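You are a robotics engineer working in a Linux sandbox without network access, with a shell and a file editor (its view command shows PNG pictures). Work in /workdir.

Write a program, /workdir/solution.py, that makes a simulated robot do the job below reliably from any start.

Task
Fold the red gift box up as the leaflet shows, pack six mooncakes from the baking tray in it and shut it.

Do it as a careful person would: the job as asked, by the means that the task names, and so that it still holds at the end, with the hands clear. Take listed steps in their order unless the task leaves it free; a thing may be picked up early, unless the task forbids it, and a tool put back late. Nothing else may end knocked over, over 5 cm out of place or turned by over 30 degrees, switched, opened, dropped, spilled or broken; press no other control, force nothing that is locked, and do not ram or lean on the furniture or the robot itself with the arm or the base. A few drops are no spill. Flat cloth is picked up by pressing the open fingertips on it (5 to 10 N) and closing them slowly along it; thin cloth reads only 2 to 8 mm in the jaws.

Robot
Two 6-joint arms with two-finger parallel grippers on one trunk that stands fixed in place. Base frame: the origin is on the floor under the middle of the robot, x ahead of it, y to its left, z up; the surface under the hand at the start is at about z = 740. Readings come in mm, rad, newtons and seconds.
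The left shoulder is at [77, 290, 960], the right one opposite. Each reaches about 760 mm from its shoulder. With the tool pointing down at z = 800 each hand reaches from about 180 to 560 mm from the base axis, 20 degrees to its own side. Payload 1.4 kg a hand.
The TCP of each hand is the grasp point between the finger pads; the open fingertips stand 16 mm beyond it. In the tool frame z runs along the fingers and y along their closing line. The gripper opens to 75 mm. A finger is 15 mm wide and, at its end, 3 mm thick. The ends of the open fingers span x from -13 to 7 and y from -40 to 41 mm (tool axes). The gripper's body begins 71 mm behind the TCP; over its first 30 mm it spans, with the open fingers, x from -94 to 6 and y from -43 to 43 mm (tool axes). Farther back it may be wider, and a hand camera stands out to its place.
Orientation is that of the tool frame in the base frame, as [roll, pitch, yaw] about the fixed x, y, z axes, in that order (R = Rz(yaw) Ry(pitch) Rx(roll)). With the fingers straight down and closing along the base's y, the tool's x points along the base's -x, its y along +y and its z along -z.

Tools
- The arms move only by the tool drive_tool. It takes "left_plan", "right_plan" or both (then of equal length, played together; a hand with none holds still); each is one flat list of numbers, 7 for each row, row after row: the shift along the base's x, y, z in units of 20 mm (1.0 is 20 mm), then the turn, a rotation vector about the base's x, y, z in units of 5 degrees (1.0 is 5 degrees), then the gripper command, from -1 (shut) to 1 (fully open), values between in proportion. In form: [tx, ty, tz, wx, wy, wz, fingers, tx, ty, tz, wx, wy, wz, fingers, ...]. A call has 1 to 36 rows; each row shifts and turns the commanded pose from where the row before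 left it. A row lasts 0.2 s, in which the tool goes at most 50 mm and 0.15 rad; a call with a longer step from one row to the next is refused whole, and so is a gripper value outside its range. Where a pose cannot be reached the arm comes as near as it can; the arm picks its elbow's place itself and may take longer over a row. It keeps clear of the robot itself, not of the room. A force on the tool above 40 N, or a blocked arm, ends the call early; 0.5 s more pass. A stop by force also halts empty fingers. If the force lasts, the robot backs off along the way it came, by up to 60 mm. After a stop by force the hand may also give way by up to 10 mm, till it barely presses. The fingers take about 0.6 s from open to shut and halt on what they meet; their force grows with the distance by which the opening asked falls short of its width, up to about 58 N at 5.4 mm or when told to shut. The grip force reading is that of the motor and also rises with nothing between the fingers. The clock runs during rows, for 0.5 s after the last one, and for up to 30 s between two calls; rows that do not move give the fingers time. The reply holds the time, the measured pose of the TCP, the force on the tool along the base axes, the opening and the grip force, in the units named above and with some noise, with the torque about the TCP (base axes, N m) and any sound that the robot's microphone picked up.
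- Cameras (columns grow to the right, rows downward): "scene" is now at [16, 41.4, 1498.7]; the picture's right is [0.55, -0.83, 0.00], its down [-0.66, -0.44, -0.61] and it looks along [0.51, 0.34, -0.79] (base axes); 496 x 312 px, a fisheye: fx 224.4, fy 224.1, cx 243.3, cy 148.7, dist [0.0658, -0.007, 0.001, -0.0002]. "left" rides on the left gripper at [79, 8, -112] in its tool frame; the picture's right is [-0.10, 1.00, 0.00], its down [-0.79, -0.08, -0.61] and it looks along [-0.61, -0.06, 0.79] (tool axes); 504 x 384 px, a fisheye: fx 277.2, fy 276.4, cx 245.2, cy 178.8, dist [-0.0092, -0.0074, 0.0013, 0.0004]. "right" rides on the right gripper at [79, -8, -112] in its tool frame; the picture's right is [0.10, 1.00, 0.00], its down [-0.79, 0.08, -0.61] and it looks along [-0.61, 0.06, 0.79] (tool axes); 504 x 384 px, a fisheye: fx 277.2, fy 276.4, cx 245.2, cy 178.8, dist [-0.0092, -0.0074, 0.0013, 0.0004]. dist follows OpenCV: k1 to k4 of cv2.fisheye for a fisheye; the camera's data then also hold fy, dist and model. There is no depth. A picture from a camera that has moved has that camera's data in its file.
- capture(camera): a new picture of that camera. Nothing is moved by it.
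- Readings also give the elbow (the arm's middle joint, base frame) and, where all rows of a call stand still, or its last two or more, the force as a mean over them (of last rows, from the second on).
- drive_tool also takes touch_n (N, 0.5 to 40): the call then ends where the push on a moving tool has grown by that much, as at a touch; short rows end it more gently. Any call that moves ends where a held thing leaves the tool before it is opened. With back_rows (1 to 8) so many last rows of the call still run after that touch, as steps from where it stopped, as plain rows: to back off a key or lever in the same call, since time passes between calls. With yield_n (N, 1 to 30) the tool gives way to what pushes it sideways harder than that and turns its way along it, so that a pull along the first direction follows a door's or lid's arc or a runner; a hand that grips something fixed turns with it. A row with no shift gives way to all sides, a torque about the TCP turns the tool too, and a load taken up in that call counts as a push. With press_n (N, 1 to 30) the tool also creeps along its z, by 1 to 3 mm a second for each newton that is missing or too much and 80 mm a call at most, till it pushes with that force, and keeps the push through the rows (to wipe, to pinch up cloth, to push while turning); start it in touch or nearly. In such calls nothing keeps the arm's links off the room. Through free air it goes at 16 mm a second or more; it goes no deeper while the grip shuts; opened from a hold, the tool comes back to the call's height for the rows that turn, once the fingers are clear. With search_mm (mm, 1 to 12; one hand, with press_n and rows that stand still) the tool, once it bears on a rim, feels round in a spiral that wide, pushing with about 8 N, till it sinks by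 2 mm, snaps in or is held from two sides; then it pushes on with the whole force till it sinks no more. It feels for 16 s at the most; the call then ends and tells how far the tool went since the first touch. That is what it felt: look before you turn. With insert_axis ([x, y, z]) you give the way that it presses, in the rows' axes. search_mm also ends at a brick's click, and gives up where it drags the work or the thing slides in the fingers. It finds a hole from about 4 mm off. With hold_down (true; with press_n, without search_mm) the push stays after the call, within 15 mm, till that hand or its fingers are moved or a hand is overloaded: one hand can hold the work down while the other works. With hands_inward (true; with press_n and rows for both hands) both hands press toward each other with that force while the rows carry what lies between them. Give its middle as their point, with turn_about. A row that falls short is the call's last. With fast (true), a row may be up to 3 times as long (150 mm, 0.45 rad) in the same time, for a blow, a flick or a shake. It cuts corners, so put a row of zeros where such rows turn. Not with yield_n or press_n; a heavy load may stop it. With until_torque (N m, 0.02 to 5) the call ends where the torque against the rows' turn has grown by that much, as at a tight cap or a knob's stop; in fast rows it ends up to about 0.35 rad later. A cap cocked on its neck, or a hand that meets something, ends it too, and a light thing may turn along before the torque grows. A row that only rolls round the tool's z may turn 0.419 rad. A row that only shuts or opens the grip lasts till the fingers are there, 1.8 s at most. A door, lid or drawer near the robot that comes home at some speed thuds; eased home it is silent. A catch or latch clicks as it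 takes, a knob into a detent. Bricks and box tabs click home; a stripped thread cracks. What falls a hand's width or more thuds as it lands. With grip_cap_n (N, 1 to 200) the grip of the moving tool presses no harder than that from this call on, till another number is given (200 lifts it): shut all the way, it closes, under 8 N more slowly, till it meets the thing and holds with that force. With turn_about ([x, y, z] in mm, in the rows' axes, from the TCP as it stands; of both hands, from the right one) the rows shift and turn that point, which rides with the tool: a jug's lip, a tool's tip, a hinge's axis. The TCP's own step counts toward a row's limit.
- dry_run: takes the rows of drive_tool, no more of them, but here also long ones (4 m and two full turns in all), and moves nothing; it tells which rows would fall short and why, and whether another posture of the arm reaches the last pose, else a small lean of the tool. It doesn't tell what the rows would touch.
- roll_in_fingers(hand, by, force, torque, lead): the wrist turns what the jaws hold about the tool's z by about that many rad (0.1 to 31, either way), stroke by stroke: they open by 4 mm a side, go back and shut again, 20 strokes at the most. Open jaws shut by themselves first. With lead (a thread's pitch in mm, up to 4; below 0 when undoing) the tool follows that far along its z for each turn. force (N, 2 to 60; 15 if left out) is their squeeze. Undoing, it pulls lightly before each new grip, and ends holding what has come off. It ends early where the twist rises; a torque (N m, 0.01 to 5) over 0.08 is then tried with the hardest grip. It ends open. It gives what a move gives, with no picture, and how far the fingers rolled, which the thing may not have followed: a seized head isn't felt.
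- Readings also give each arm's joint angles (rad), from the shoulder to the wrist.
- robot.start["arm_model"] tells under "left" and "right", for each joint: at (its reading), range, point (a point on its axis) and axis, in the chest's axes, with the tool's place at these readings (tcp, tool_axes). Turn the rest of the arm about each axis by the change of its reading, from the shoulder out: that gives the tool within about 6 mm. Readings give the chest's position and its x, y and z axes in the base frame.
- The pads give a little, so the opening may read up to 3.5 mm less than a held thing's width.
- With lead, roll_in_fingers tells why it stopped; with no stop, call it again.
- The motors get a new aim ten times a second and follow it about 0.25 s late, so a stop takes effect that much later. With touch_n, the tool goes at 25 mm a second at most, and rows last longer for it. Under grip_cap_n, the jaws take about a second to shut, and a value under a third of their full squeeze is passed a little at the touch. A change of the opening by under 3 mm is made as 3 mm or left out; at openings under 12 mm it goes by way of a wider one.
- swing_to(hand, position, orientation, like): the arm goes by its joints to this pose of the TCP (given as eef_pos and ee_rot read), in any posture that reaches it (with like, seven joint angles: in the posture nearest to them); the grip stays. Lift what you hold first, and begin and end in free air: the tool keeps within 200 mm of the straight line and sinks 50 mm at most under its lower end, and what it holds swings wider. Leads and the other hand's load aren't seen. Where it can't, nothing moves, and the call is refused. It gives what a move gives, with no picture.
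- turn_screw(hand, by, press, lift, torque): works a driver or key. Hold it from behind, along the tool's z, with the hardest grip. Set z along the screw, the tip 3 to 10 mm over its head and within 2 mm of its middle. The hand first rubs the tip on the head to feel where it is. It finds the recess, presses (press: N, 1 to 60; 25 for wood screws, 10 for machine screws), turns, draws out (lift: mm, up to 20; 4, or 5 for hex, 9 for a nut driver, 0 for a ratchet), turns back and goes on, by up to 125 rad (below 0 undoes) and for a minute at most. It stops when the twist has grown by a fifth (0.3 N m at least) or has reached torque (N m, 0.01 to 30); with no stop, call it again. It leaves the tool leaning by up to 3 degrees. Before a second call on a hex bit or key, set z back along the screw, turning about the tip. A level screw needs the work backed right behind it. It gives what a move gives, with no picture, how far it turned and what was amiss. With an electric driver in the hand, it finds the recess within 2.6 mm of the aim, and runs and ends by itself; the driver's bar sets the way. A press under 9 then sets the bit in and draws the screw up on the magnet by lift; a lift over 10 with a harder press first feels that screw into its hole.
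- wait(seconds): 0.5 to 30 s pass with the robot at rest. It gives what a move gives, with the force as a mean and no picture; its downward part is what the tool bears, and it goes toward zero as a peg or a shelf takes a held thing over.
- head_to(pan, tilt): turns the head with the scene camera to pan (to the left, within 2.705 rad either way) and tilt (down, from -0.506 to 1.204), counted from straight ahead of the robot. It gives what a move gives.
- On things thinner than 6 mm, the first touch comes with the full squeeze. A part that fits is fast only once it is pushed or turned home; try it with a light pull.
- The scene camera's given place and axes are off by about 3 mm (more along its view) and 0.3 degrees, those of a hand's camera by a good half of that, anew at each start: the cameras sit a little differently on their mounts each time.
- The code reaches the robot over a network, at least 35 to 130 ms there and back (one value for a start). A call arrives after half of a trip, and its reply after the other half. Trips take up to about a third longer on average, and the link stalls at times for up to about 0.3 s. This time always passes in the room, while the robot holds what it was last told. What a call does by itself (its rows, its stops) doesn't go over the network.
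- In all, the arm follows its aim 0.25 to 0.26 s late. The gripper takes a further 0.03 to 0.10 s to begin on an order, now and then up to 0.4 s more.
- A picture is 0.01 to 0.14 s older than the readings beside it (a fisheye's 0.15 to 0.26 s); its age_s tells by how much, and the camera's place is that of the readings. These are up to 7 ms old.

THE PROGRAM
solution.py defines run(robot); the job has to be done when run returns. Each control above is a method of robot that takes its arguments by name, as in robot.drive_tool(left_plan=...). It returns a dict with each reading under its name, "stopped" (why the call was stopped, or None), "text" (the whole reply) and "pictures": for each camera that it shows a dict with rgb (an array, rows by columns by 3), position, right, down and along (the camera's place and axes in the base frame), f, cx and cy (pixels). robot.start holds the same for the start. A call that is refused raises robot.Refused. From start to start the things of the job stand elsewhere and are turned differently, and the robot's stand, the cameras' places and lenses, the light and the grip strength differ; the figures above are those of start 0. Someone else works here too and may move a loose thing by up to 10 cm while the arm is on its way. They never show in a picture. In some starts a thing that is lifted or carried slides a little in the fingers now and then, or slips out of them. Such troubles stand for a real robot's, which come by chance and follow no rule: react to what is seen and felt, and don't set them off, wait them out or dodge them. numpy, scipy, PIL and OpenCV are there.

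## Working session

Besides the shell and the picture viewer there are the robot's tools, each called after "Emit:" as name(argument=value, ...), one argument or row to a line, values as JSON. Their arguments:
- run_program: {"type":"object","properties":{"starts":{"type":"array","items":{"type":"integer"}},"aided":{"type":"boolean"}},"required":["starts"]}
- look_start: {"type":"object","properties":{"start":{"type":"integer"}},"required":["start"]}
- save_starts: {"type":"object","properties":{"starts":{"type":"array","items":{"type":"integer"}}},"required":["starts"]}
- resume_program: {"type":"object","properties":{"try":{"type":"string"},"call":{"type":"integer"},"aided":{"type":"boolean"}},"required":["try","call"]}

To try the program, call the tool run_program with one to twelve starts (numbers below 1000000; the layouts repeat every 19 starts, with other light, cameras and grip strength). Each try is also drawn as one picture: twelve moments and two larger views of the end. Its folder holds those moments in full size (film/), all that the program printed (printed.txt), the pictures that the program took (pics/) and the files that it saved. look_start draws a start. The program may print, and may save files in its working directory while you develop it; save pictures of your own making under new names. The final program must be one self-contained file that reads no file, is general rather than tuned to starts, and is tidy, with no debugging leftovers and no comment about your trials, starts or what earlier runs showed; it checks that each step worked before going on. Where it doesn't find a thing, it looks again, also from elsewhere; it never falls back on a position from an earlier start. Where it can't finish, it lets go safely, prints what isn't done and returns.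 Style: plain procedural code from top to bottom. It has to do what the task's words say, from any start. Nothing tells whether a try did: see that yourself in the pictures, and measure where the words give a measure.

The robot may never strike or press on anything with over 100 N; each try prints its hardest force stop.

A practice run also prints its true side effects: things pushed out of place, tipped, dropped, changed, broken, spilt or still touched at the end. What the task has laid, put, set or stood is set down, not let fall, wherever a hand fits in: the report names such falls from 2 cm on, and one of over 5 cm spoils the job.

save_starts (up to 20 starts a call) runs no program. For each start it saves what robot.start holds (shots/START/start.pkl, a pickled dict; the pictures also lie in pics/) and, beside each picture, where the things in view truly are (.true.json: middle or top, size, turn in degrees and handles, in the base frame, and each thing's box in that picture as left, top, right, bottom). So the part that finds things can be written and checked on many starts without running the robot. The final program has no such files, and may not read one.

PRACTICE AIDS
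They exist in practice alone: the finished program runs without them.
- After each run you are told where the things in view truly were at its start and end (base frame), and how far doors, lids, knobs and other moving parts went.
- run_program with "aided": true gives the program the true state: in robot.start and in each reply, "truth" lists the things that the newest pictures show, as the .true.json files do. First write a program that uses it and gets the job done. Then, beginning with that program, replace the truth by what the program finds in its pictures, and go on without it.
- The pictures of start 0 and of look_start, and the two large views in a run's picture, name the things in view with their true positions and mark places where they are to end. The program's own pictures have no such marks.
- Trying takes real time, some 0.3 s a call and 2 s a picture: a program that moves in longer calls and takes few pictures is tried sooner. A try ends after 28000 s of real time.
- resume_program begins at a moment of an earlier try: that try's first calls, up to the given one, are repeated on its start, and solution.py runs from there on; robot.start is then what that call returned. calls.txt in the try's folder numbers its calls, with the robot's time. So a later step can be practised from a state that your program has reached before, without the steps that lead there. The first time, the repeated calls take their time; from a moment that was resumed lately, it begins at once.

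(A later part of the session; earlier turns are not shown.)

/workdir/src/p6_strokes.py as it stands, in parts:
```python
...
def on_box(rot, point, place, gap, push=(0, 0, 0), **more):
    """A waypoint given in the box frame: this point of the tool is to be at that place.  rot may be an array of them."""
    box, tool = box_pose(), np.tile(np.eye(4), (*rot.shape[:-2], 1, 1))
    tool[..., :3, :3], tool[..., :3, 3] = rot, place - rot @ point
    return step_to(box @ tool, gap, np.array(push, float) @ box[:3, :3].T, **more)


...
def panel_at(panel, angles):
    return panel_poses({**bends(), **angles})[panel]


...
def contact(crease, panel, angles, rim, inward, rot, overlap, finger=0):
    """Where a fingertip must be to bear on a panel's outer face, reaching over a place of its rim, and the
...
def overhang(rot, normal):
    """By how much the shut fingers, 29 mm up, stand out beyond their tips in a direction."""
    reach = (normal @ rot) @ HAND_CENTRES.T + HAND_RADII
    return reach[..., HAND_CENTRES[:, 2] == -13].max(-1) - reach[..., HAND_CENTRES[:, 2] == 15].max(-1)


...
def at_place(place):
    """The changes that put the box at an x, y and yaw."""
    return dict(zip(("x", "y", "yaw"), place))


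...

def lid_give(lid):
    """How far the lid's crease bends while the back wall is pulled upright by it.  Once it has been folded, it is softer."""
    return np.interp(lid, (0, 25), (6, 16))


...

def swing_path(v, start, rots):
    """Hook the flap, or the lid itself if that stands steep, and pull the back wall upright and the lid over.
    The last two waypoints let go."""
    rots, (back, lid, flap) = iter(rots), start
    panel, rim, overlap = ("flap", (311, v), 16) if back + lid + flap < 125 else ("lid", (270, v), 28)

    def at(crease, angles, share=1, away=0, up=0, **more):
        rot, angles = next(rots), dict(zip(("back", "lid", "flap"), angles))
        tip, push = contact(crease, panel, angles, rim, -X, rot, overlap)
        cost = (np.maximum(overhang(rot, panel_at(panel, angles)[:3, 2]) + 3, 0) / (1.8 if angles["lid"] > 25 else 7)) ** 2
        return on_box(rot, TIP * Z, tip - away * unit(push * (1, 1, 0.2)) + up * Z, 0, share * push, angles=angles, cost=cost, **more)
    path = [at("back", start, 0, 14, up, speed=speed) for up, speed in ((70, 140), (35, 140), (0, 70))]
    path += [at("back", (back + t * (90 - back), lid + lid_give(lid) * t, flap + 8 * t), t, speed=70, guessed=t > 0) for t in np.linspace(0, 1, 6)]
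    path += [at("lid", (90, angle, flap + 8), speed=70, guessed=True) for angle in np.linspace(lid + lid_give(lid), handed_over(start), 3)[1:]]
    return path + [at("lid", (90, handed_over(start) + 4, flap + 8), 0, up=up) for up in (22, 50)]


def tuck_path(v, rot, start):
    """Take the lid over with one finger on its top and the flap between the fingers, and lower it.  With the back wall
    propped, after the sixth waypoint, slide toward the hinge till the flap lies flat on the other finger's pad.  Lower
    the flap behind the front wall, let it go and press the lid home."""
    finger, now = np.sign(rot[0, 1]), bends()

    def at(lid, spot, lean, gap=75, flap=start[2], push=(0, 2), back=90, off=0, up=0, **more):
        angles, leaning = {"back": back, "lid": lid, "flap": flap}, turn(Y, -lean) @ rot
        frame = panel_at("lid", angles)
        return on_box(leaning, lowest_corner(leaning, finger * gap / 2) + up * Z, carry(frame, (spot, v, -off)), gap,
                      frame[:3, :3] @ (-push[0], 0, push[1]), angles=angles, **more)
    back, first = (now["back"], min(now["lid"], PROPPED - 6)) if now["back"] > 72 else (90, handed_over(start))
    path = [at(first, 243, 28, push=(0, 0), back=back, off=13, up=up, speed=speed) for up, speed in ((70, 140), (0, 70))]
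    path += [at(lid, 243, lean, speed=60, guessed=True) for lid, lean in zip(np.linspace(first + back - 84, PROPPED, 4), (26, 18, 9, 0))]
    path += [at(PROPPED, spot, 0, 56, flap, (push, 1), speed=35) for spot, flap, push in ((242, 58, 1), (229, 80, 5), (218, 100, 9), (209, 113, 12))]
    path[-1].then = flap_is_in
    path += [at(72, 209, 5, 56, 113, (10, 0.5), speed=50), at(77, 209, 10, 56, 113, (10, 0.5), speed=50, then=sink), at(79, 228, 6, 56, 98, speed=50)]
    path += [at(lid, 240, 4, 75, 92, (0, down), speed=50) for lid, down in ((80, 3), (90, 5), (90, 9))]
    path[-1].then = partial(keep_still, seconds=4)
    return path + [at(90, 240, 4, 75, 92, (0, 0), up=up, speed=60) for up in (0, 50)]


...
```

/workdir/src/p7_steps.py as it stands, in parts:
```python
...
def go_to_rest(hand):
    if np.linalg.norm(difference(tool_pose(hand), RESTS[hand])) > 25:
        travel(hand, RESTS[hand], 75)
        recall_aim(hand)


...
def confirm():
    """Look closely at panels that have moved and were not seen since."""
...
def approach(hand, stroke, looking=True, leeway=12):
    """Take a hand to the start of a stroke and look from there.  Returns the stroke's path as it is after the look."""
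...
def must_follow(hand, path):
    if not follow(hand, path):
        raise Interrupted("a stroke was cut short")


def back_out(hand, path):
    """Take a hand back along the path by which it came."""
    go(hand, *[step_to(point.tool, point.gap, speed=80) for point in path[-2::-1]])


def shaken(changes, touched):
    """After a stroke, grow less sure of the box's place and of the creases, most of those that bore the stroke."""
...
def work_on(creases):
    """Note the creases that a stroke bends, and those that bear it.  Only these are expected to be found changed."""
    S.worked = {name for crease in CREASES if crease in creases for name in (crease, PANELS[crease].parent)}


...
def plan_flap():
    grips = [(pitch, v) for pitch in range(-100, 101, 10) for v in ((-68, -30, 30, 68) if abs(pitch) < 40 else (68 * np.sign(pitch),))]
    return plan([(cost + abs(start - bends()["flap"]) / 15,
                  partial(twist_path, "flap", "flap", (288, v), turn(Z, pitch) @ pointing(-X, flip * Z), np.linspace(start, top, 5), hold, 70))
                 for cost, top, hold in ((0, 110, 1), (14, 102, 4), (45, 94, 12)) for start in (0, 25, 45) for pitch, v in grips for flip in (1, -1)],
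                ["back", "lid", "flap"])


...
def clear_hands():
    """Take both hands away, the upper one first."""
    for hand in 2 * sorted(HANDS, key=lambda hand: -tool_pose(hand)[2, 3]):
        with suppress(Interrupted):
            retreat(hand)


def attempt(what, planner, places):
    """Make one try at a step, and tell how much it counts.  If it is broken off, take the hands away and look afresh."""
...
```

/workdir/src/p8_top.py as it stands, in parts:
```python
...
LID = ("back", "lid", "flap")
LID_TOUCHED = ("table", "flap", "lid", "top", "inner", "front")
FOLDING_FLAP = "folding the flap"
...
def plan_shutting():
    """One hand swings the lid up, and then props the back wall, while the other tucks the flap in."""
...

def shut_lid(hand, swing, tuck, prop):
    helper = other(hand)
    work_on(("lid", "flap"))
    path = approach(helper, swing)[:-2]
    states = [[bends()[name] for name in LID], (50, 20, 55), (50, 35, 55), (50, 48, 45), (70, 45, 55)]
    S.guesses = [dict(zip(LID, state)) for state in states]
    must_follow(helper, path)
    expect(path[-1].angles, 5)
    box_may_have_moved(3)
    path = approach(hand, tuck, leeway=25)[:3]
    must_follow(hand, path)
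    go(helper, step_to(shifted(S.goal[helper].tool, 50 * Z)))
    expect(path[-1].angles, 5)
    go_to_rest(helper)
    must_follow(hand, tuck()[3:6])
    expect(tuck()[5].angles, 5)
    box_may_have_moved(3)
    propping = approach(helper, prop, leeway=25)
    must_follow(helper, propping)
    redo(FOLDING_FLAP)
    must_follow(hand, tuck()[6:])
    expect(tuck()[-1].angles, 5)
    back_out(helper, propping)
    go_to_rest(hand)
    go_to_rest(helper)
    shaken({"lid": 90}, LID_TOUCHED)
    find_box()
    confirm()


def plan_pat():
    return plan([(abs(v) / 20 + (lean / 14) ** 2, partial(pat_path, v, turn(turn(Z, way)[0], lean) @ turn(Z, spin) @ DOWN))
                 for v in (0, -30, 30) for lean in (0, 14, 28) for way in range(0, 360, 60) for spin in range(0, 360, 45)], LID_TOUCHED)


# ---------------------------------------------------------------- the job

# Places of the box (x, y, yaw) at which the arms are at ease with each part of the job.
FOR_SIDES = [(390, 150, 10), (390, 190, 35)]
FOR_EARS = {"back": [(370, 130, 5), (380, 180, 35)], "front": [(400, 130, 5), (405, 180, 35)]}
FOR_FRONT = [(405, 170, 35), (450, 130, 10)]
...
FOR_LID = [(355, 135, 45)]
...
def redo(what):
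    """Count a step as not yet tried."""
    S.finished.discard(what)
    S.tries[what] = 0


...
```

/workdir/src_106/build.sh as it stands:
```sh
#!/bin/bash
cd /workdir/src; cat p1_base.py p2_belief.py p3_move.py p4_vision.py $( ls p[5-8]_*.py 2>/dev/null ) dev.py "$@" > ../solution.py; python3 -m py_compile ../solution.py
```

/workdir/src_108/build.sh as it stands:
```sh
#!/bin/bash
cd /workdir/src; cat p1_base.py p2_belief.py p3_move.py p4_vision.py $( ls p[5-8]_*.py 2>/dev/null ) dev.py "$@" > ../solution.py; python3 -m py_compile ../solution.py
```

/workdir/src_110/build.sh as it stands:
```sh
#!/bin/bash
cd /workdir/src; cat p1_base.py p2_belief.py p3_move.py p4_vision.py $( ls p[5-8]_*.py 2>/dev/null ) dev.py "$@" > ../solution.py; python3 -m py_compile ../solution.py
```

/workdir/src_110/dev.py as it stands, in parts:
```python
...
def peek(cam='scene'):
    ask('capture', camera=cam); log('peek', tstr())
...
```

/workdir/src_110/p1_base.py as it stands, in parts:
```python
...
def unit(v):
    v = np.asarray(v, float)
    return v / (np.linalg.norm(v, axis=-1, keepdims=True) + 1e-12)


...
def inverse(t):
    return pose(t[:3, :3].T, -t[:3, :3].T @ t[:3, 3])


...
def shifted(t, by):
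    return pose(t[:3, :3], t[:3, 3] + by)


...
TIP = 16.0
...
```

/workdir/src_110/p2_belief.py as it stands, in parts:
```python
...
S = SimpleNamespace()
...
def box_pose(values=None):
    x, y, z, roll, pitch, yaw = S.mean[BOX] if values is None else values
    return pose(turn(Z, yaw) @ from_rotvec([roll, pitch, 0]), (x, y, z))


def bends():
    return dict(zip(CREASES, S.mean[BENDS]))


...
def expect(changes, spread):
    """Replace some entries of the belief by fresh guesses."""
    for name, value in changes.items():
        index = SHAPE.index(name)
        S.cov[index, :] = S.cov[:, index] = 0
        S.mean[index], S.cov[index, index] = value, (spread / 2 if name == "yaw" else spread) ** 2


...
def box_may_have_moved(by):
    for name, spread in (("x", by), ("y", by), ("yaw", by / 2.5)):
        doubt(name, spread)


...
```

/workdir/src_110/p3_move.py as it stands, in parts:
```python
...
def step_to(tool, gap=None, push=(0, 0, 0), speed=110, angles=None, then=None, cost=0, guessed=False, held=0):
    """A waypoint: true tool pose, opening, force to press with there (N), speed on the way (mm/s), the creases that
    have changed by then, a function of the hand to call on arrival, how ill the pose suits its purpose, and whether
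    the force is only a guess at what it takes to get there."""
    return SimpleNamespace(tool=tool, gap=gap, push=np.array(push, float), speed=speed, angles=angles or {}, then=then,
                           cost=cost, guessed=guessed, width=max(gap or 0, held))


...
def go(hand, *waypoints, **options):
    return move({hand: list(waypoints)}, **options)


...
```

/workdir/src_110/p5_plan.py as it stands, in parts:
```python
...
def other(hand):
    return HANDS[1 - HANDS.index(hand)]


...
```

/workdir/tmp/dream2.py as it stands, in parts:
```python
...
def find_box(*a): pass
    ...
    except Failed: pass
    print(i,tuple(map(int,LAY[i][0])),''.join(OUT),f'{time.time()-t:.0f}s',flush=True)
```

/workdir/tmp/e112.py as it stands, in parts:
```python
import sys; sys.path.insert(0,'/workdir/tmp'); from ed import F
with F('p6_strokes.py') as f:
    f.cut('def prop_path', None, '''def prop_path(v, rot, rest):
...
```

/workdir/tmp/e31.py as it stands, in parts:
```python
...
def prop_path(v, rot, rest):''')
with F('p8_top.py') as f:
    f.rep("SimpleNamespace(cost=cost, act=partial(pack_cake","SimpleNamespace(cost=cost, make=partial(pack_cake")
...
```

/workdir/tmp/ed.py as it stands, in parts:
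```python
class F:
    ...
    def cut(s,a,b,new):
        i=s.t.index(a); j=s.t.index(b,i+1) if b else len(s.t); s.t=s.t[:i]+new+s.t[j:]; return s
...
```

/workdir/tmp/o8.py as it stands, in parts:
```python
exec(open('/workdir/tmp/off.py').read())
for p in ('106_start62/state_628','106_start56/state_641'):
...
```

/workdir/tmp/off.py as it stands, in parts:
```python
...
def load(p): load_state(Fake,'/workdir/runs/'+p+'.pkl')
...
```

```bash
cd /workdir/src; python3 - <<'E'
import sys; sys.path.insert(0,'/workdir/tmp')
from ed import F
with F('p6_strokes.py') as f:
    f.cut("def lid_give","def tuck_path",'''def swing_path(v, start, rots):
    """Hook the flap, or the lid itself if that stands steep, and pull the back wall upright and the lid over.  A lid that
    has been folded before is pushed low down, or it would give way and put its wings on the back ears.
    The last two waypoints let go."""
    rots, (back, lid, flap) = iter(rots), start
    panel, rim = ("flap", (311, v)) if sum(start) < 125 and lid < 25 else ("lid", (270, v))

    def at(crease, angles, share=1, away=0, up=0, **more):
        overlap = 16 if panel == "flap" else np.interp(angles[0] + angles[1], (100, 120), (28, 28 + 72 * (lid > 25)))
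        rot, angles = next(rots), dict(zip(("back", "lid", "flap"), angles))
        tip, push = contact(crease, panel, angles, rim, -X, rot, overlap)
        cost = (np.maximum(overhang(rot, panel_at(panel, angles)[:3, 2]) + 3, 0) / (1.8 if angles["lid"] > 25 else 7)) ** 2
        return on_box(rot, TIP * Z, tip - away * unit(push * (1, 1, 0.2)) + up * Z, 0, share * push, angles=angles, cost=cost, **more)
    give = np.interp(lid, (0, 25, 26), (6, 16, 8))
    path = [at("back", start, 0, 14, up, speed=speed) for up, speed in ((70, 140), (35, 140), (0, 70))]
    path += [at("back", (back + t * (90 - back), lid + give * t, flap + 8 * t), t, speed=70, guessed=t > 0) for t in np.linspace(0, 1, 6)]
    path += [at("lid", (90, angle, flap + 8), speed=70, guessed=True) for angle in np.linspace(lid + give, handed_over(start), 3)[1:] if lid <= 25]
    return path + [at("lid", (90, handed_over(start) + 4, flap + 8), 0, up=up) for up in (22, 50)]


def handed_over(start):
    """The lid's angle at which one hand takes it from the other."""
    return max(34, start[1] + (8 if start[1] > 25 else 18))


''')
E
./build.sh; cd ..; cat tmp/o8.py | head -30; cat tmp/off.py | head -30; grep -n "PLAN" runs/112_start62/log.txt | head -5
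```

```text
exec(open('/workdir/tmp/off.py').read())
for p in ('106_start62/state_628','106_start56/state_641'):
    load(p); S.setbacks=0
    start = [bends()[name] for name in LID]
    T=("table", *PANELS)
    for pitch in (0,10,20,30,40):
      for flip in (1,-1):
        t=tuck_path(0, turn(X, pitch) @ pointing(-Z, flip * X), start)
        w=review('right',t[5:],LID_TOUCHED)
        if not w: print(pitch,flip,why('right',t[5:],LID_TOUCHED)); continue
        out=[]
        for c,pr in props(0,start[2]):
            r=review('left',pr(),T)
            if r:
                pressing=[s[-1:] for s in r.spheres]
                out.append(([round(apart(a,b).min()) for a,b in zip(w.spheres,pressing)], round(c+r.penalty), round(min(room_from_things(pressing[0], p.angles, T)[0] for p in t[5:])), pr.args[1][:,2].round(1), round(pr.args[1][1,0])))
        r=why('right',t,LID_TOUCHED)
        print(pitch,flip,r[0],round(r[1]),round(w.penalty),len(out),*sorted(out,key=lambda o:-min(o[0]))[:2])
    print(plan_shutting().cost)
import sys, os, time, pickle
os.chdir('/workdir/tmp')
exec(open('/workdir/solution.py').read())
class Fake:
    start = pickle.load(open('/workdir/shots/3/start.pkl','rb'))
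begin(Fake)
def setbox(x,y,yaw,**a):
    S.mean[[0,1,5]]=x,y,yaw; S.mean[BENDS]=0
    for k,v in a.items():
        for i,c in enumerate(CREASES):
            if c==k or c.endswith(' '+k): S.mean[BENDS.start+i]=v
from collections import Counter
def why(hand, path, touched):
    arm=S.arm[hand]; q=joints_for(arm,np.array([p.tool for p in path]))
    low = np.maximum(arm.range[:, 0], (-180, -180, 25, -180, 10, -180)); high = np.minimum(arm.range[:, 1], (180, 180, 180, 180, 170, 180))
    m=np.stack([q-low,high-q])
    if m.min()<5:
        i=np.unravel_index(m.argmin(),m.shape); return f"J{i[2]+1}{'-+'[i[0]]}", m.min()-5
    names=["table",*PANELS,*["packed cake"]*len(S.packed),*S.things]; worst=(99,)
    for k,p in enumerate(path):
        c=arm_spheres(hand,p.tool[None],p.width)
        blocks=[block(pose(place=(0, 0, TABLE - 500)), (4000, 4000, 1000)), *box_blocks(p.angles), *S.things.values()]
        g=distances(c,blocks)[0]; near=[n in touched for n in names]; g[:FINGER_ENDS,near]=np.inf; g[:50,near]+=8
        i=np.unravel_index(g.argmin(),g.shape); part='tip' if i[0]<34 else 'fing' if i[0]<50 else 'body' if i[0]<71 else 'cam' if i[0]<74 else 'link'
        worst=min(worst,(g.min(),f'{names[i[1]]}/{part}@{k}'))
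        a=aim_for(hand,q[k],0,p.push); ca=arm_spheres(hand,a[None],p.width)
        worst=min(worst,(distances(c,BODY)[:,:-3].min()-5,f'plate@{k}'),(distances(ca,BODY)[:,:-3].min()-8,f'plateaim@{k}'),(room_from_robot(c)-4.9,'self'),(room_from_robot(ca)-7.9,'selfaim'))
        if slack(arm,joints_for(arm,a))<1.5: return 'aimslack',0
    return ('ok ' if worst[0]>=2 else '')+worst[1], worst[0]
def WHY(job):
55:PLAN    0 shift l (-110, 0) z[ 0.  0. -1.]x[-0.1  1.  -0. ]
77:PLAN    0 twist r (288, 68) z[ 0.8  0.3 -0.4]x[-0.3  0.9  0.2]
107:PLAN    0 shift l (-110, 0) z[ 0. -0. -1.]x[0. 1. 0.]
242:PLAN    0 shift l (-110, 0) z[ 0. -0. -1.]x[0.2 1.  0. ]
365:PLAN    0 shift r (-98, 0) z[ 0. -0. -1.]x[0.2 1.  0. ]
```

```bash
cd /workdir; cat > tmp/o9.py <<'E'
exec(open('/workdir/tmp/off.py').read())
load('106_start62/state_628'); S.setbacks=0
for place in ((375,148,36),(355,135,45),(345,130,48),(330,150,55)):
  for st in ((51,46,45),(48,30,55),(32,0,55)):
    expect({**at_place(place),**dict(zip(LID,st))},1); t=time.time()
    p=plan_shutting(); out=f'{place} {st} shut {p.cost:.0f}'
    if np.isfinite(p.cost):
        sw=p.make.args[1](); B=inverse(box_pose())
        out+=' '+p.make.args[0][0]+' '+str([tuple(np.round((B@w.tool)[:3,2],1)) for w in sw[2:9:3]]).replace('np.float64','')
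    expect({'flap':0 if st[1]==0 else st[2]},1)
    f=plan_flap(); out+=f' flap {f.cost:.0f}'+(f' top{f.make.args[1].args[4][-1]:.0f}{f.make.args[0][0]}' if np.isfinite(f.cost) else '')
    print(out,f'{time.time()-t:.0f}s',flush=True)
E
OMP_NUM_THREADS=1 python3 tmp/o9.py
```

```text
(375, 148, 36) (51, 46, 45) shut 18 r [((0.0), (-0.2), (-1.0)), ((-0.0), (-0.0), (-1.0)), ((-0.0), (-0.0), (-1.0))] flap 54 top94r 5s
(375, 148, 36) (48, 30, 55) shut 19 r [((-0.2), (-0.5), (-0.9)), ((-0.2), (-0.1), (-1.0)), ((-0.2), (0.1), (-1.0))] flap 23 top102l 3s
(375, 148, 36) (32, 0, 55) shut 20 r [((0.0), (-0.5), (-0.9)), ((-0.2), (-0.5), (-0.9)), ((-0.5), (-0.6), (-0.6))] flap inf 5s
(355, 135, 45) (51, 46, 45) shut 15 r [((0.0), (-0.0), (-1.0)), ((0.0), (-0.0), (-1.0)), ((0.0), (-0.0), (-1.0))] flap inf 5s
(355, 135, 45) (48, 30, 55) shut 16 r [((-0.3), (-0.2), (-0.9)), ((-0.2), (-0.1), (-1.0)), ((-0.2), (0.1), (-1.0))] flap 30 top102l 4s
(355, 135, 45) (32, 0, 55) shut 18 r [((-0.2), (-0.5), (-0.9)), ((-0.3), (-0.6), (-0.8)), ((-0.6), (-0.5), (-0.6))] flap 3 top110l 4s
(345, 130, 48) (51, 46, 45) shut 16 r [((0.0), (0.0), (-1.0)), ((0.0), (0.0), (-1.0)), ((0.0), (0.0), (-1.0))] flap inf 5s
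(345, 130, 48) (48, 30, 55) shut 17 r [((-0.3), (-0.2), (-0.9)), ((-0.2), (-0.1), (-1.0)), ((-0.2), (-0.1), (-1.0))] flap 30 top102l 4s
(345, 130, 48) (32, 0, 55) shut 18 r [((-0.2), (-0.5), (-0.9)), ((-0.2), (-0.5), (-0.9)), ((-0.6), (-0.3), (-0.8))] flap 5 top110l 4s
(330, 150, 55) (51, 46, 45) shut 14 r [((-0.0), (0.0), (-1.0)), ((-0.0), (0.0), (-1.0)), ((-0.0), (0.0), (-1.0))] flap inf 5s
(330, 150, 55) (48, 30, 55) shut 15 r [((-0.3), (-0.2), (-0.9)), ((-0.2), (-0.1), (-1.0)), ((-0.2), (-0.1), (-1.0))] flap 47 top94l 4s
(330, 150, 55) (32, 0, 55) shut 16 r [((-0.2), (-0.3), (-0.9)), ((-0.3), (-0.4), (-0.9)), ((-0.6), (-0.3), (-0.8))] flap 5 top110l 4s
```

```bash
cd /workdir; cat > tmp/exp.py <<'E'
for _ in range(3):
    attempt("shutting the lid", plan_shutting, FOR_LID); peek()
E
```

```text
(no output)
```

Emit:
resume_program(
  try="106_start62",
  call=628,
  aided=true,
)

```text
start 62: the program ran to its end; ended at 1605 s after 135 calls; force stops 0; side effects: none; picture: runs/113_start62/film.png
truly, at the start (base frame, mm): red gift box middle [460.0, 163.0, 741.0], turned -63.0 degrees; mooncake middle [364.0, -188.0, 756.0], turned 105.0 degrees; red gift box inside top [461.0, 164.0, 743.0], turned -63.0 degrees; mooncake middle [366.0, -109.0, 756.0], turned 88.0 degrees; mooncake middle [526.0, -113.0, 756.0], turned 156.0 degrees; mooncake middle [446.0, -111.0, 756.0], turned 122.0 degrees; mooncake middle [444.0, -191.0, 756.0], turned 139.0 degrees; mooncake middle [524.0, -193.0, 756.0], turned 173.0 degrees; red gift box inner wall middle [320.0, 93.0, 741.0], turned to -0.0 degrees (shut 90.0, open 0.0); red gift box wall top middle [344.0, 106.0, 741.0], turned to -0.0 degrees (shut 90.0, open 0.0); red gift box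 front wall middle [369.0, 118.0, 741.0], turned to -0.0 degrees (shut 90.0, open 0.0); red gift box right front ear middle [425.0, 5.0, 741.0], turned to -0.0 degrees (shut 90.0, open 0.0); baking tray middle [445.0, -151.0, 746.0], turned -92.0 degrees; red gift box left front ear middle [312.0, 230.0, 741.0], turned to -0.0 degrees (shut 90.0, open 0.0); red gift box right side middle [516.0, 51.0, 741.0], turned to 0.0 degrees (shut 90.0, open 0.0); red gift box left side middle [403.0, 276.0, 741.0], turned to 0.0 degrees (shut 90.0, open 0.0)
truly, at the end (base frame, mm): red gift box middle [325.0, 109.0, 741.0], turned -45.0 degrees; mooncake middle [268.0, 128.0, 755.0], turned -117.0 degrees; red gift box inside top [326.0, 111.0, 743.0], turned -45.0 degrees; mooncake middle [308.0, 171.0, 755.0], turned 179.0 degrees; mooncake middle [348.0, 55.0, 755.0], turned 86.0 degrees; mooncake middle [350.0, 136.0, 755.0], turned 145.0 degrees; mooncake middle [392.0, 97.0, 755.0], turned 172.0 degrees; mooncake middle [309.0, 93.0, 755.0], turned -2.0 degrees; red gift box left lid wing middle [313.0, 230.0, 851.0], turned to 100.2 degrees (shut 90.0, open 0.0); red gift box lid flap middle [374.0, 159.0, 934.0], turned to 39.1 degrees (shut 90.0, open 0.0); red gift box lid middle [393.0, 177.0, 851.0], turned to 47.8 degrees (shut 90.0, open 0.0); red gift box left back ear middle [325.0, 214.0, 765.0], turned to 87.9 degrees (shut 90.0, open 0.0); red gift box left side middle [253.0, 181.0, 766.0], turned to 91.0 degrees (shut 90.0, open 0.0); baking tray middle [445.0, -151.0, 746.0], turned -92.0 degrees; red gift box back wall middle [390.0, 174.0, 761.0], turned to 51.3 degrees (shut 90.0, open 0.0); red gift box right lid wing middle [447.0, 97.0, 851.0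], turned to 96.2 degrees (shut 90.0, open 0.0)
truly, parts that move: red gift box inner wall turns from 90 (shut) to 0 (open) degrees: -0 at the start, -0 to 97.7 on the way, 97.7 at the end; red gift box wall top turns from 90 (shut) to 0 (open) degrees: -0 at the start, -0 to 81.4 on the way, 81.4 at the end; red gift box front wall turns from 90 (shut) to 0 (open) degrees: -0 at the start, -0 to 89.5 on the way, 89.5 at the end; red gift box right front ear turns from 90 (shut) to 0 (open) degrees: -0 at the start, -0 to 89.6 on the way, 89.6 at the end; red gift box left front ear turns from 90 (shut) to 0 (open) degrees: -0 at the start, -0 to 89.6 on the way, 89.6 at the end; red gift box right side turns from 90 (shut) to 0 (open) degrees: 0 at the start, 0 to 88.8 on the way, 88.8 at the end; red gift box left side turns from 90 (shut) to 0 (open) degrees: 0 at the start, 0 to 91 on the way, 91 at the end; red gift box left lid wing turns from 90 (shut) to 0 (open) degrees: 100.4 at the start, 100.2 to 100.4 on the way, 100.2 at the end
Broken off while shutting the lid: a stroke was cut short.
Broken off while shutting the lid: a stroke was cut short.
Broken off while shutting the lid: a stroke was cut short.
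```

```bash
cd /workdir; python3 tmp/sw2.py 113_start62 665 1000 | cut -c1-1500
```

```text
665r(-37,78)e(-2,-10,-14) 90/80/40; 666r(-40,70)e(-12,-11,-19) 90/83/40; 
TROUBLE a stroke was cut short; 667r(-33,71)e(-5,-12,-18) 90/83/40;  BOX(-14,-8,0); look [ 3.2 -2.6  0. ]back=30/51 lid=67/46; 
===== shutting the lid; look [ 3.2 -2.6  0. ]back=30/51 lid=67/46; look [ 3.1 -2.5 -0. ]back=30/51 lid=66/46; 678l(128,213)e(1,-1,0) 51/46/39; 679l(128,179)e(1,-1,1) 51/46/39; 680l(128,143)e(0,0,0) 51/46/39; 681l(114,141)e(1,0,-2) 51/46/39; 682l(94,114)e(2,0,2) 56/47/39; 683l(82,79)e(-4,3,-2) 69/52/39; 684l(67,76)e(-1,2,-4) 79/57/39; 685l(51,72)e(1,1,-3) 90/59/39; 686l(37,66)e(4,-1,0) 90/70/39 BOX(-5,-5,3); look [ 2.7 -1.8 -0.7]; 690r(-57,106)e(-1,-4,3) 88/74/39; 691r(-78,73)e(-12,-4,-8) -/76/39; 692r(-69,75)e(-7,-2,-4) -/76/39; 695r(-74,84)e(-7,-1,-5) -/74/39; 696r(-72,92)e(-6,-3,-1) -/74/39; 697r(-68,99)e(-4,-4,0) -/73/39; look [ 4.2 -5.6 -0.5]; 701l(112,78)e(0,1,0) 85/73/39; 702l(95,28)e(1,-1,0) 85/73/39; 703l(87,13)e(2,1,0) 85/73/39; 704l(87,10)e(6,-2,3) 86/72/39; 705l(87,7)e(5,-1,4) 88/70/39; 706l(86,4)e(4,0,2) 89/68/39; 707l(86,7)e(4,0,4) 90/68/39; 708r(-58,99)e(0,-3,-1) 90/68/39; 709r(-42,93)e(4,-5,-2) 90/73/46; 710r(-35,81)e(0,-6,-9) 90/79/40; 711r(-38,71)e(-10,-8,-16) 89/83/40; 
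TROUBLE a stroke was cut short; 712r(-32,72)e(-4,-8,-15) 90/83/40;  BOX(-13,-8,0); look [ 2.6 -3.1 -0. ]back=26/51 lid=72/48; 
===== shutting the lid; look [ 2.6 -3.1 -0. ]back=26/51 lid=72/48; look [ 2.5 -3.1  0. ]back=26/51 lid=72/48; 723l(126,210)e(1,0,0) 51/48/39; 724l(125,175)e(0,0,0) 51/48/39; 725l(126,139)e(1,0,-1) 51/48/39; 726l(111,136)e(0,1,-3) 51/48/39; 727l(92,100)e(-2,2,0) 58/49/39; 728l(84,78)e(-1,0,0) 68/53/39; 729l(67,74)e(1,0,-2) 80/57/39; 730l(52,70)e(4,-1,-2) 90/60/39; 731l(36,62)e(6,-2,0) 90/75/- BOX(-6,-7,4); look [ 4.  -0.9 -0.9]; 735r(-57,102)e(-1,-4,1) 90/75/39; 736r(-77,74)e(-11,-4,-6) 90/76/39; 737r(-69,74)e(-7,-3,-5) -/76/39; 740r(-74,85)e(-7,-2,-4) -/72/39; 741r(-71,92)e(-6,-3,-1) -/73/39; 742r(-68,100)e(-3,-3,2) -/72/39; look [ 5.3 -5.1 -0.5]; 746l(113,77)e(2,2,-1) 85/72/39; 747l(96,28)e(3,0,0) 85/72/39; 748l(87,12)e(2,1,0) 85/72/39; 749l(87,9)e(5,-1,2) 86/71/39; 750l(86,6)e(5,0,3) 88/69/39; 751l(86,4)e(5,1,1) 89/68/39; 752l(88,8)e(6,0,5) 89/68/39; 753r(-59,99)e(-1,-2,0) 89/69/39; 754r(-40,94)e(6,-4,0) 89/74/45; 755r(-34,84)e(1,-5,-7) 89/79/40; 756r(-37,73)e(-10,-7,-14) 89/83/40; 
TROUBLE a stroke was cut short; 757r(-31,72)e(-4,-8,-14) 89/84/40;  BOX(-10,-7,1); look [ 1.9 -1.4 -0.9]back=28/51 lid=71/48; 
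FINISHED
```

```bash
cd /workdir/src; python3 - <<'E'
import sys; sys.path.insert(0,'/workdir/tmp')
from ed import F
with F('p8_top.py') as f:
    f.cut("def shut_lid","def plan_pat",'''def shut_lid(hand, swing, tuck, prop):
    """Swing the lid up and tuck it in.  If that is broken off, the creases spring back by about half."""
    work_on(("lid", "flap"))
    path, start = approach(other(hand), swing)[:-2], {name: bends()[name] for name in LID}
    S.guesses = [start] + [{**start, "back": 50, "lid": lid} for lid in (20, 35, 48)]
    try:
        must_follow(other(hand), path)
        expect(path[-1].angles, 5)
        box_may_have_moved(3)
        tuck_lid(hand, tuck, prop)
    except Interrupted:
        clear_hands()
        expect({**start, "back": 50, "lid": max(start["lid"], 0.65 * bends()["lid"])}, 4)
        raise
    shaken({"lid": 90}, LID_TOUCHED)
    find_box()
    confirm()


def tuck_lid(hand, tuck, prop):
    helper = other(hand)
    path = approach(hand, tuck, leeway=25)[:3]
    must_follow(hand, path)
    go(helper, step_to(shifted(S.goal[helper].tool, 50 * Z)))
    expect(path[-1].angles, 5)
    go_to_rest(helper)
    must_follow(hand, tuck()[3:6])
    expect(tuck()[5].angles, 5)
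    box_may_have_moved(3)
    propping = approach(helper, prop, leeway=25)
    must_follow(helper, propping)
    redo(FOLDING_FLAP)
    must_follow(hand, tuck()[6:])
    expect(tuck()[-1].angles, 5)
    back_out(helper, propping)
    go_to_rest(hand)
    go_to_rest(helper)


''')
E
./build.sh; cd ..; rm tmp/exp.py; cp -r src src_114
```

```text
(no output)
```

Emit:
run_program(
  starts=[76,77,79,81,83,85,86,88,90,91,92,94],
  aided=true,
)

```text
start 76: the program ran to its end; ended at 1316 s after 632 calls; force stops 0; side effects: none; picture: runs/114_start76/film.png
truly, at the start (base frame, mm): red gift box middle [405.0, 160.0, 741.0], turned -85.0 degrees; mooncake middle [405.0, -167.0, 756.0], turned 140.0 degrees; red gift box inside top [407.0, 160.0, 743.0], turned -85.0 degrees; mooncake middle [325.0, -166.0, 756.0], turned 106.0 degrees; mooncake middle [327.0, -86.0, 756.0], turned 89.0 degrees; mooncake middle [407.0, -87.0, 756.0], turned 123.0 degrees; mooncake middle [485.0, -169.0, 756.0], turned 174.0 degrees; mooncake middle [487.0, -89.0, 756.0], turned 157.0 degrees; red gift box front wall middle [304.0, 150.0, 741.0], turned to -0.0 degrees (shut 90.0, open 0.0); red gift box wall top middle [277.0, 148.0, 741.0], turned to -0.0 degrees (shut 90.0, open 0.0); red gift box inner wall middle [249.0, 145.0, 741.0], turned to -0.0 degrees (shut 90.0, open 0.0); baking tray middle [406.0, -127.0, 746.0], turned -91.0 degrees; red gift box right front ear middle [315.0, 25.0, 741.0], turned to -0.0 degrees (shut 90.0, open 0.0); red gift box right side middle [417.0, 34.0, 741.0], turned to 0.0 degrees (shut 90.0, open 0.0); red gift box left front ear middle [291.0, 276.0, 741.0], turned to -0.0 degrees (shut 90.0, open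 0.0); red gift box left side middle [393.0, 286.0, 741.0], turned to 0.0 degrees (shut 90.0, open 0.0)
truly, at the end (base frame, mm): red gift box inside top [342.0, 119.0, 743.0], turned -48.0 degrees; red gift box left lid wing middle [282.0, 191.0, 769.0], turned to 99.3 degrees (shut 90.0, open 0.0); red gift box left side middle [273.0, 193.0, 766.0], turned to 90.6 degrees (shut 90.0, open 0.0); baking tray middle [406.0, -127.0, 746.0], turned -91.0 degrees; red gift box back wall middle [399.0, 170.0, 766.0], turned to 87.6 degrees (shut 90.0, open 0.0); red gift box lid middle [346.0, 123.0, 787.0], turned to 95.0 degrees (shut 90.0, open 0.0); yellow t-shirt middle [616.0, -312.0, 752.0], its own corners (two of the hem, then the upper outer ends) [[491.0, -241.0, 742.0], [504.0, -238.0, 752.0], [592.0, -322.0, 756.0], [597.0, -338.0, 745.0]], the middle of its top edge [518.0, -383.0, 749.0], 25% lying open; red gift box wall top middle [287.0, 69.0, 791.0], turned to 80.5 degrees (shut 90.0, open 0.0); red gift box lid flap middle [293.0, 74.0, 764.0], turned to 84.7 degrees (shut 90.0, open 0.0); red gift box inner wall middle [289.0, 71.0, 768.0], turned to 98.6 degrees (shut 90.0, open 0.0); red gift box front wall middle [284.0, 67.0, 766.0], turned to 89.5 degrees (shut 90.0, open 0.0); red gift box right side middle [409.0, 43.0, 766.0], turned to 89.9 degrees (shut 90.0, open 0.0); red gift box right lid wing middle [407.0, 52.0, 769.0], turned to 101.5 degrees (shut 90.0, open 0.0)
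truly, parts that move: red gift box front wall turns from 90 (shut) to 0 (open) degrees: -0 at the start, -0 to 90.8 on the way, 89.5 at the end; red gift box wall top turns from 90 (shut) to 0 (open) degrees: -0 at the start, -0 to 98.1 on the way, 80.5 at the end; red gift box inner wall turns from 90 (shut) to 0 (open) degrees: -0 at the start, -0 to 108.1 on the way, 98.6 at the end; red gift box right front ear turns from 90 (shut) to 0 (open) degrees: -0 at the start, -29.3 to 143.6 on the way, 89.6 at the end; red gift box right side turns from 90 (shut) to 0 (open) degrees: 0 at the start, 0 to 147 on the way, 89.9 at the end; red gift box left front ear turns from 90 (shut) to 0 (open) degrees: -0 at the start, -48.5 to 147.7 on the way, 89.6 at the end; red gift box left side turns from 90 (shut) to 0 (open) degrees: 0 at the start, 0 to 151.8 on the way, 90.6 at the end; red gift box left back ear turns from 90 (shut) to 0 (open) degrees: 0 at the start, -48.5 to 153.9 on the way, 89.5 at the end
Broken off while folding the right back ear in: a stroke was cut short.
Broken off while packing mooncake 1: a stroke was cut short.

start 77: the program ran to its end; ended at 1371 s after 592 calls; force stops 0; side effects: none; picture: runs/114_start77/film.png
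truly, at the start (base frame, mm): red gift box middle [365.0, 271.0, 741.0], turned -74.0 degrees; mooncake middle [495.0, -54.0, 756.0], turned -115.0 degrees; red gift box inside top [366.0, 272.0, 743.0], turned -74.0 degrees; mooncake middle [454.0, 15.0, 756.0], turned -81.0 degrees; mooncake middle [523.0, 56.0, 756.0], turned -64.0 degrees; mooncake middle [564.0, -13.0, 756.0], turned -98.0 degrees; mooncake middle [605.0, -82.0, 756.0], turned -132.0 degrees; mooncake middle [536.0, -122.0, 756.0], turned -149.0 degrees; red gift box front wall middle [267.0, 244.0, 741.0], turned to -0.0 degrees (shut 90.0, open 0.0); red gift box wall top middle [240.0, 236.0, 741.0], turned to -0.0 degrees (shut 90.0, open 0.0); red gift box right side middle [399.0, 150.0, 741.0], turned to 0.0 degrees (shut 90.0, open 0.0); red gift box right front ear middle [300.0, 122.0, 741.0], turned to -0.0 degrees (shut 90.0, open 0.0); red gift box inner wall middle [214.0, 229.0, 741.0], turned to -0.0 degrees (shut 90.0, open 0.0); red gift box back wall middle [462.0, 299.0, 741.0], turned to -0.0 degrees (shut 90.0, open 0.0); red gift box right back ear middle [496.0, 178.0, 741.0], turned to 0.0 degrees (shut 90.0, open 0.0); red gift box left side middle [330.0, 393.0, 741.0], turned to 0.0 degrees (shut 90.0, open 0.0)
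truly, at the end (base frame, mm): red gift box middle [300.0, 203.0, 741.0], turned -76.0 degrees; mooncake middle [495.0, -54.0, 756.0], turned -115.0 degrees; red gift box inside top [302.0, 203.0, 743.0], turned -76.0 degrees; mooncake middle [455.0, 15.0, 756.0], turned -81.0 degrees; mooncake middle [524.0, 55.0, 756.0], turned -64.0 degrees; mooncake middle [564.0, -14.0, 756.0], turned -98.0 degrees; mooncake middle [605.0, -82.0, 756.0], turned -132.0 degrees; mooncake middle [536.0, -123.0, 756.0], turned -149.0 degrees; red gift box left side middle [276.0, 301.0, 766.0], turned to 91.1 degrees (shut 90.0, open 0.0); red gift box left back ear middle [355.0, 292.0, 765.0], turned to 85.9 degrees (shut 90.0, open 0.0); red gift box left lid wing middle [465.0, 340.0, 786.0], turned to 102.4 degrees (shut 90.0, open 0.0); red gift box wall top middle [229.0, 185.0, 791.0], turned to 90.1 degrees (shut 90.0, open 0.0); red gift box front wall middle [225.0, 184.0, 766.0], turned to 89.4 degrees (shut 90.0, open 0.0); red gift box back wall middle [398.0, 227.0, 747.0], turned to 12.7 degrees (shut 90.0, open 0.0); red gift box lid middle [489.0, 250.0, 767.0], turned to -0.6 degrees (shut 90.0, open 0.0); red gift box right back ear middle [392.0, 149.0, 766.0], turned to 83.9 degrees (shut 90.0, open 0.0)
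truly, parts that move: red gift box front wall turns from 90 (shut) to 0 (open) degrees: -0 at the start, -0 to 90.6 on the way, 89.4 at the end; red gift box wall top turns from 90 (shut) to 0 (open) degrees: -0 at the start, -0 to 97.9 on the way, 90.1 at the end; red gift box right side turns from 90 (shut) to 0 (open) degrees: 0 at the start, 0 to 147.5 on the way, 89.2 at the end; red gift box right front ear turns from 90 (shut) to 0 (open) degrees: -0 at the start, -31.5 to 146.4 on the way, 89.6 at the end; red gift box inner wall turns from 90 (shut) to 0 (open) degrees: -0 at the start, -0 to 108.9 on the way, 89 at the end; red gift box back wall turns from 90 (shut) to 0 (open) degrees: -0 at the start, -1.3 to 46.9 on the way, 12.7 at the end; red gift box right back ear turns from 90 (shut) to 0 (open) degrees: 0 at the start, -14.9 to 153.8 on the way, 83.9 at the end; red gift box left side turns from 90 (shut) to 0 (open) degrees: 0 at the start, 0 to 157.8 on the way, 91.1 at the end
Broken off while starting the right wing: a panel has moved.

start 79: the program ran to its end; ended at 1877 s after 879 calls; force stops 0; side effects: none; picture: runs/114_start79/film.png
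truly, at the start (base frame, mm): red gift box middle [357.0, 171.0, 741.0], turned -82.0 degrees; mooncake middle [305.0, -79.0, 756.0], turned 97.0 degrees; red gift box inside top [359.0, 171.0, 743.0], turned -82.0 degrees; mooncake middle [394.0, -149.0, 756.0], turned 148.0 degrees; mooncake middle [464.0, -60.0, 756.0], turned 165.0 degrees; mooncake middle [473.0, -140.0, 756.0], turned -178.0 degrees; mooncake middle [385.0, -70.0, 756.0], turned 131.0 degrees; mooncake middle [314.0, -158.0, 756.0], turned 114.0 degrees; red gift box front wall middle [257.0, 156.0, 741.0], turned to -0.0 degrees (shut 90.0, open 0.0); red gift box wall top middle [229.0, 152.0, 741.0], turned to -0.0 degrees (shut 90.0, open 0.0); red gift box right front ear middle [274.0, 31.0, 741.0], turned to -0.0 degrees (shut 90.0, open 0.0); red gift box right side middle [375.0, 46.0, 741.0], turned to 0.0 degrees (shut 90.0, open 0.0); red gift box inner wall middle [202.0, 148.0, 741.0], turned to -0.0 degrees (shut 90.0, open 0.0); red gift box back wall middle [457.0, 186.0, 741.0], turned to -0.0 degrees (shut 90.0, open 0.0); red gift box right back ear middle [475.0, 61.0, 741.0], turned to 0.0 degrees (shut 90.0, open 0.0); red gift box left front ear middle [237.0, 281.0, 741.0], turned to -0.0 degrees (shut 90.0, open 0.0)
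truly, at the end (base frame, mm): red gift box middle [319.0, 82.0, 741.0], turned -24.0 degrees; mooncake middle [257.0, 83.0, 755.0], turned 164.0 degrees; red gift box inside top [319.0, 84.0, 743.0], turned -24.0 degrees; mooncake middle [284.0, 142.0, 755.0], turned -35.0 degrees; mooncake middle [361.0, 32.0, 755.0], turned -122.0 degrees; mooncake middle [340.0, 117.0, 755.0], turned -154.0 degrees; mooncake middle [391.0, 93.0, 755.0], turned 168.0 degrees; mooncake middle [308.0, 64.0, 755.0], turned 84.0 degrees; red gift box left lid wing middle [265.0, 194.0, 852.0], turned to 97.4 degrees (shut 90.0, open 0.0); red gift box lid flap middle [348.0, 149.0, 928.0], turned to 64.9 degrees (shut 90.0, open 0.0); red gift box lid middle [359.0, 173.0, 851.0], turned to 45.7 degrees (shut 90.0, open 0.0); baking tray middle [402.0, -154.0, 746.0], turned -88.0 degrees; red gift box left back ear middle [281.0, 180.0, 766.0], turned to 87.4 degrees (shut 90.0, open 0.0); red gift box back wall middle [356.0, 166.0, 761.0], turned to 50.6 degrees (shut 90.0, open 0.0); red gift box right lid wing middle [437.0, 119.0, 852.0], turned to 102.0 degrees (shut 90.0, open 0.0); red gift box left side middle [226.0, 123.0, 766.0], turned to 90.4 degrees (shut 90.0, open 0.0)
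truly, parts that move: red gift box front wall turns from 90 (shut) to 0 (open) degrees: -0 at the start, -0 to 90.8 on the way, 89.4 at the end; red gift box wall top turns from 90 (shut) to 0 (open) degrees: -0 at the start, -0 to 98.4 on the way, 90.6 at the end; red gift box right front ear turns from 90 (shut) to 0 (open) degrees: -0 at the start, -16.3 to 147.4 on the way, 89.6 at the end; red gift box right side turns from 90 (shut) to 0 (open) degrees: 0 at the start, 0 to 142 on the way, 89.6 at the end; red gift box inner wall turns from 90 (shut) to 0 (open) degrees: -0 at the start, -0 to 111.9 on the way, 88.5 at the end; red gift box back wall turns from 90 (shut) to 0 (open) degrees: -0 at the start, -1.3 to 90.5 on the way, 50.6 at the end; red gift box right back ear turns from 90 (shut) to 0 (open) degrees: 0 at the start, -16.2 to 148.7 on the way, 87.2 at the end; red gift box left front ear turns from 90 (shut) to 0 (open) degrees: -0 at the start, -44 to 142.8 on the way, 89.6 at the end
Broken off while shutting the lid: the box has moved.
Broken off while shutting the lid: the box has moved.
Broken off while shutting the lid: the box has moved.
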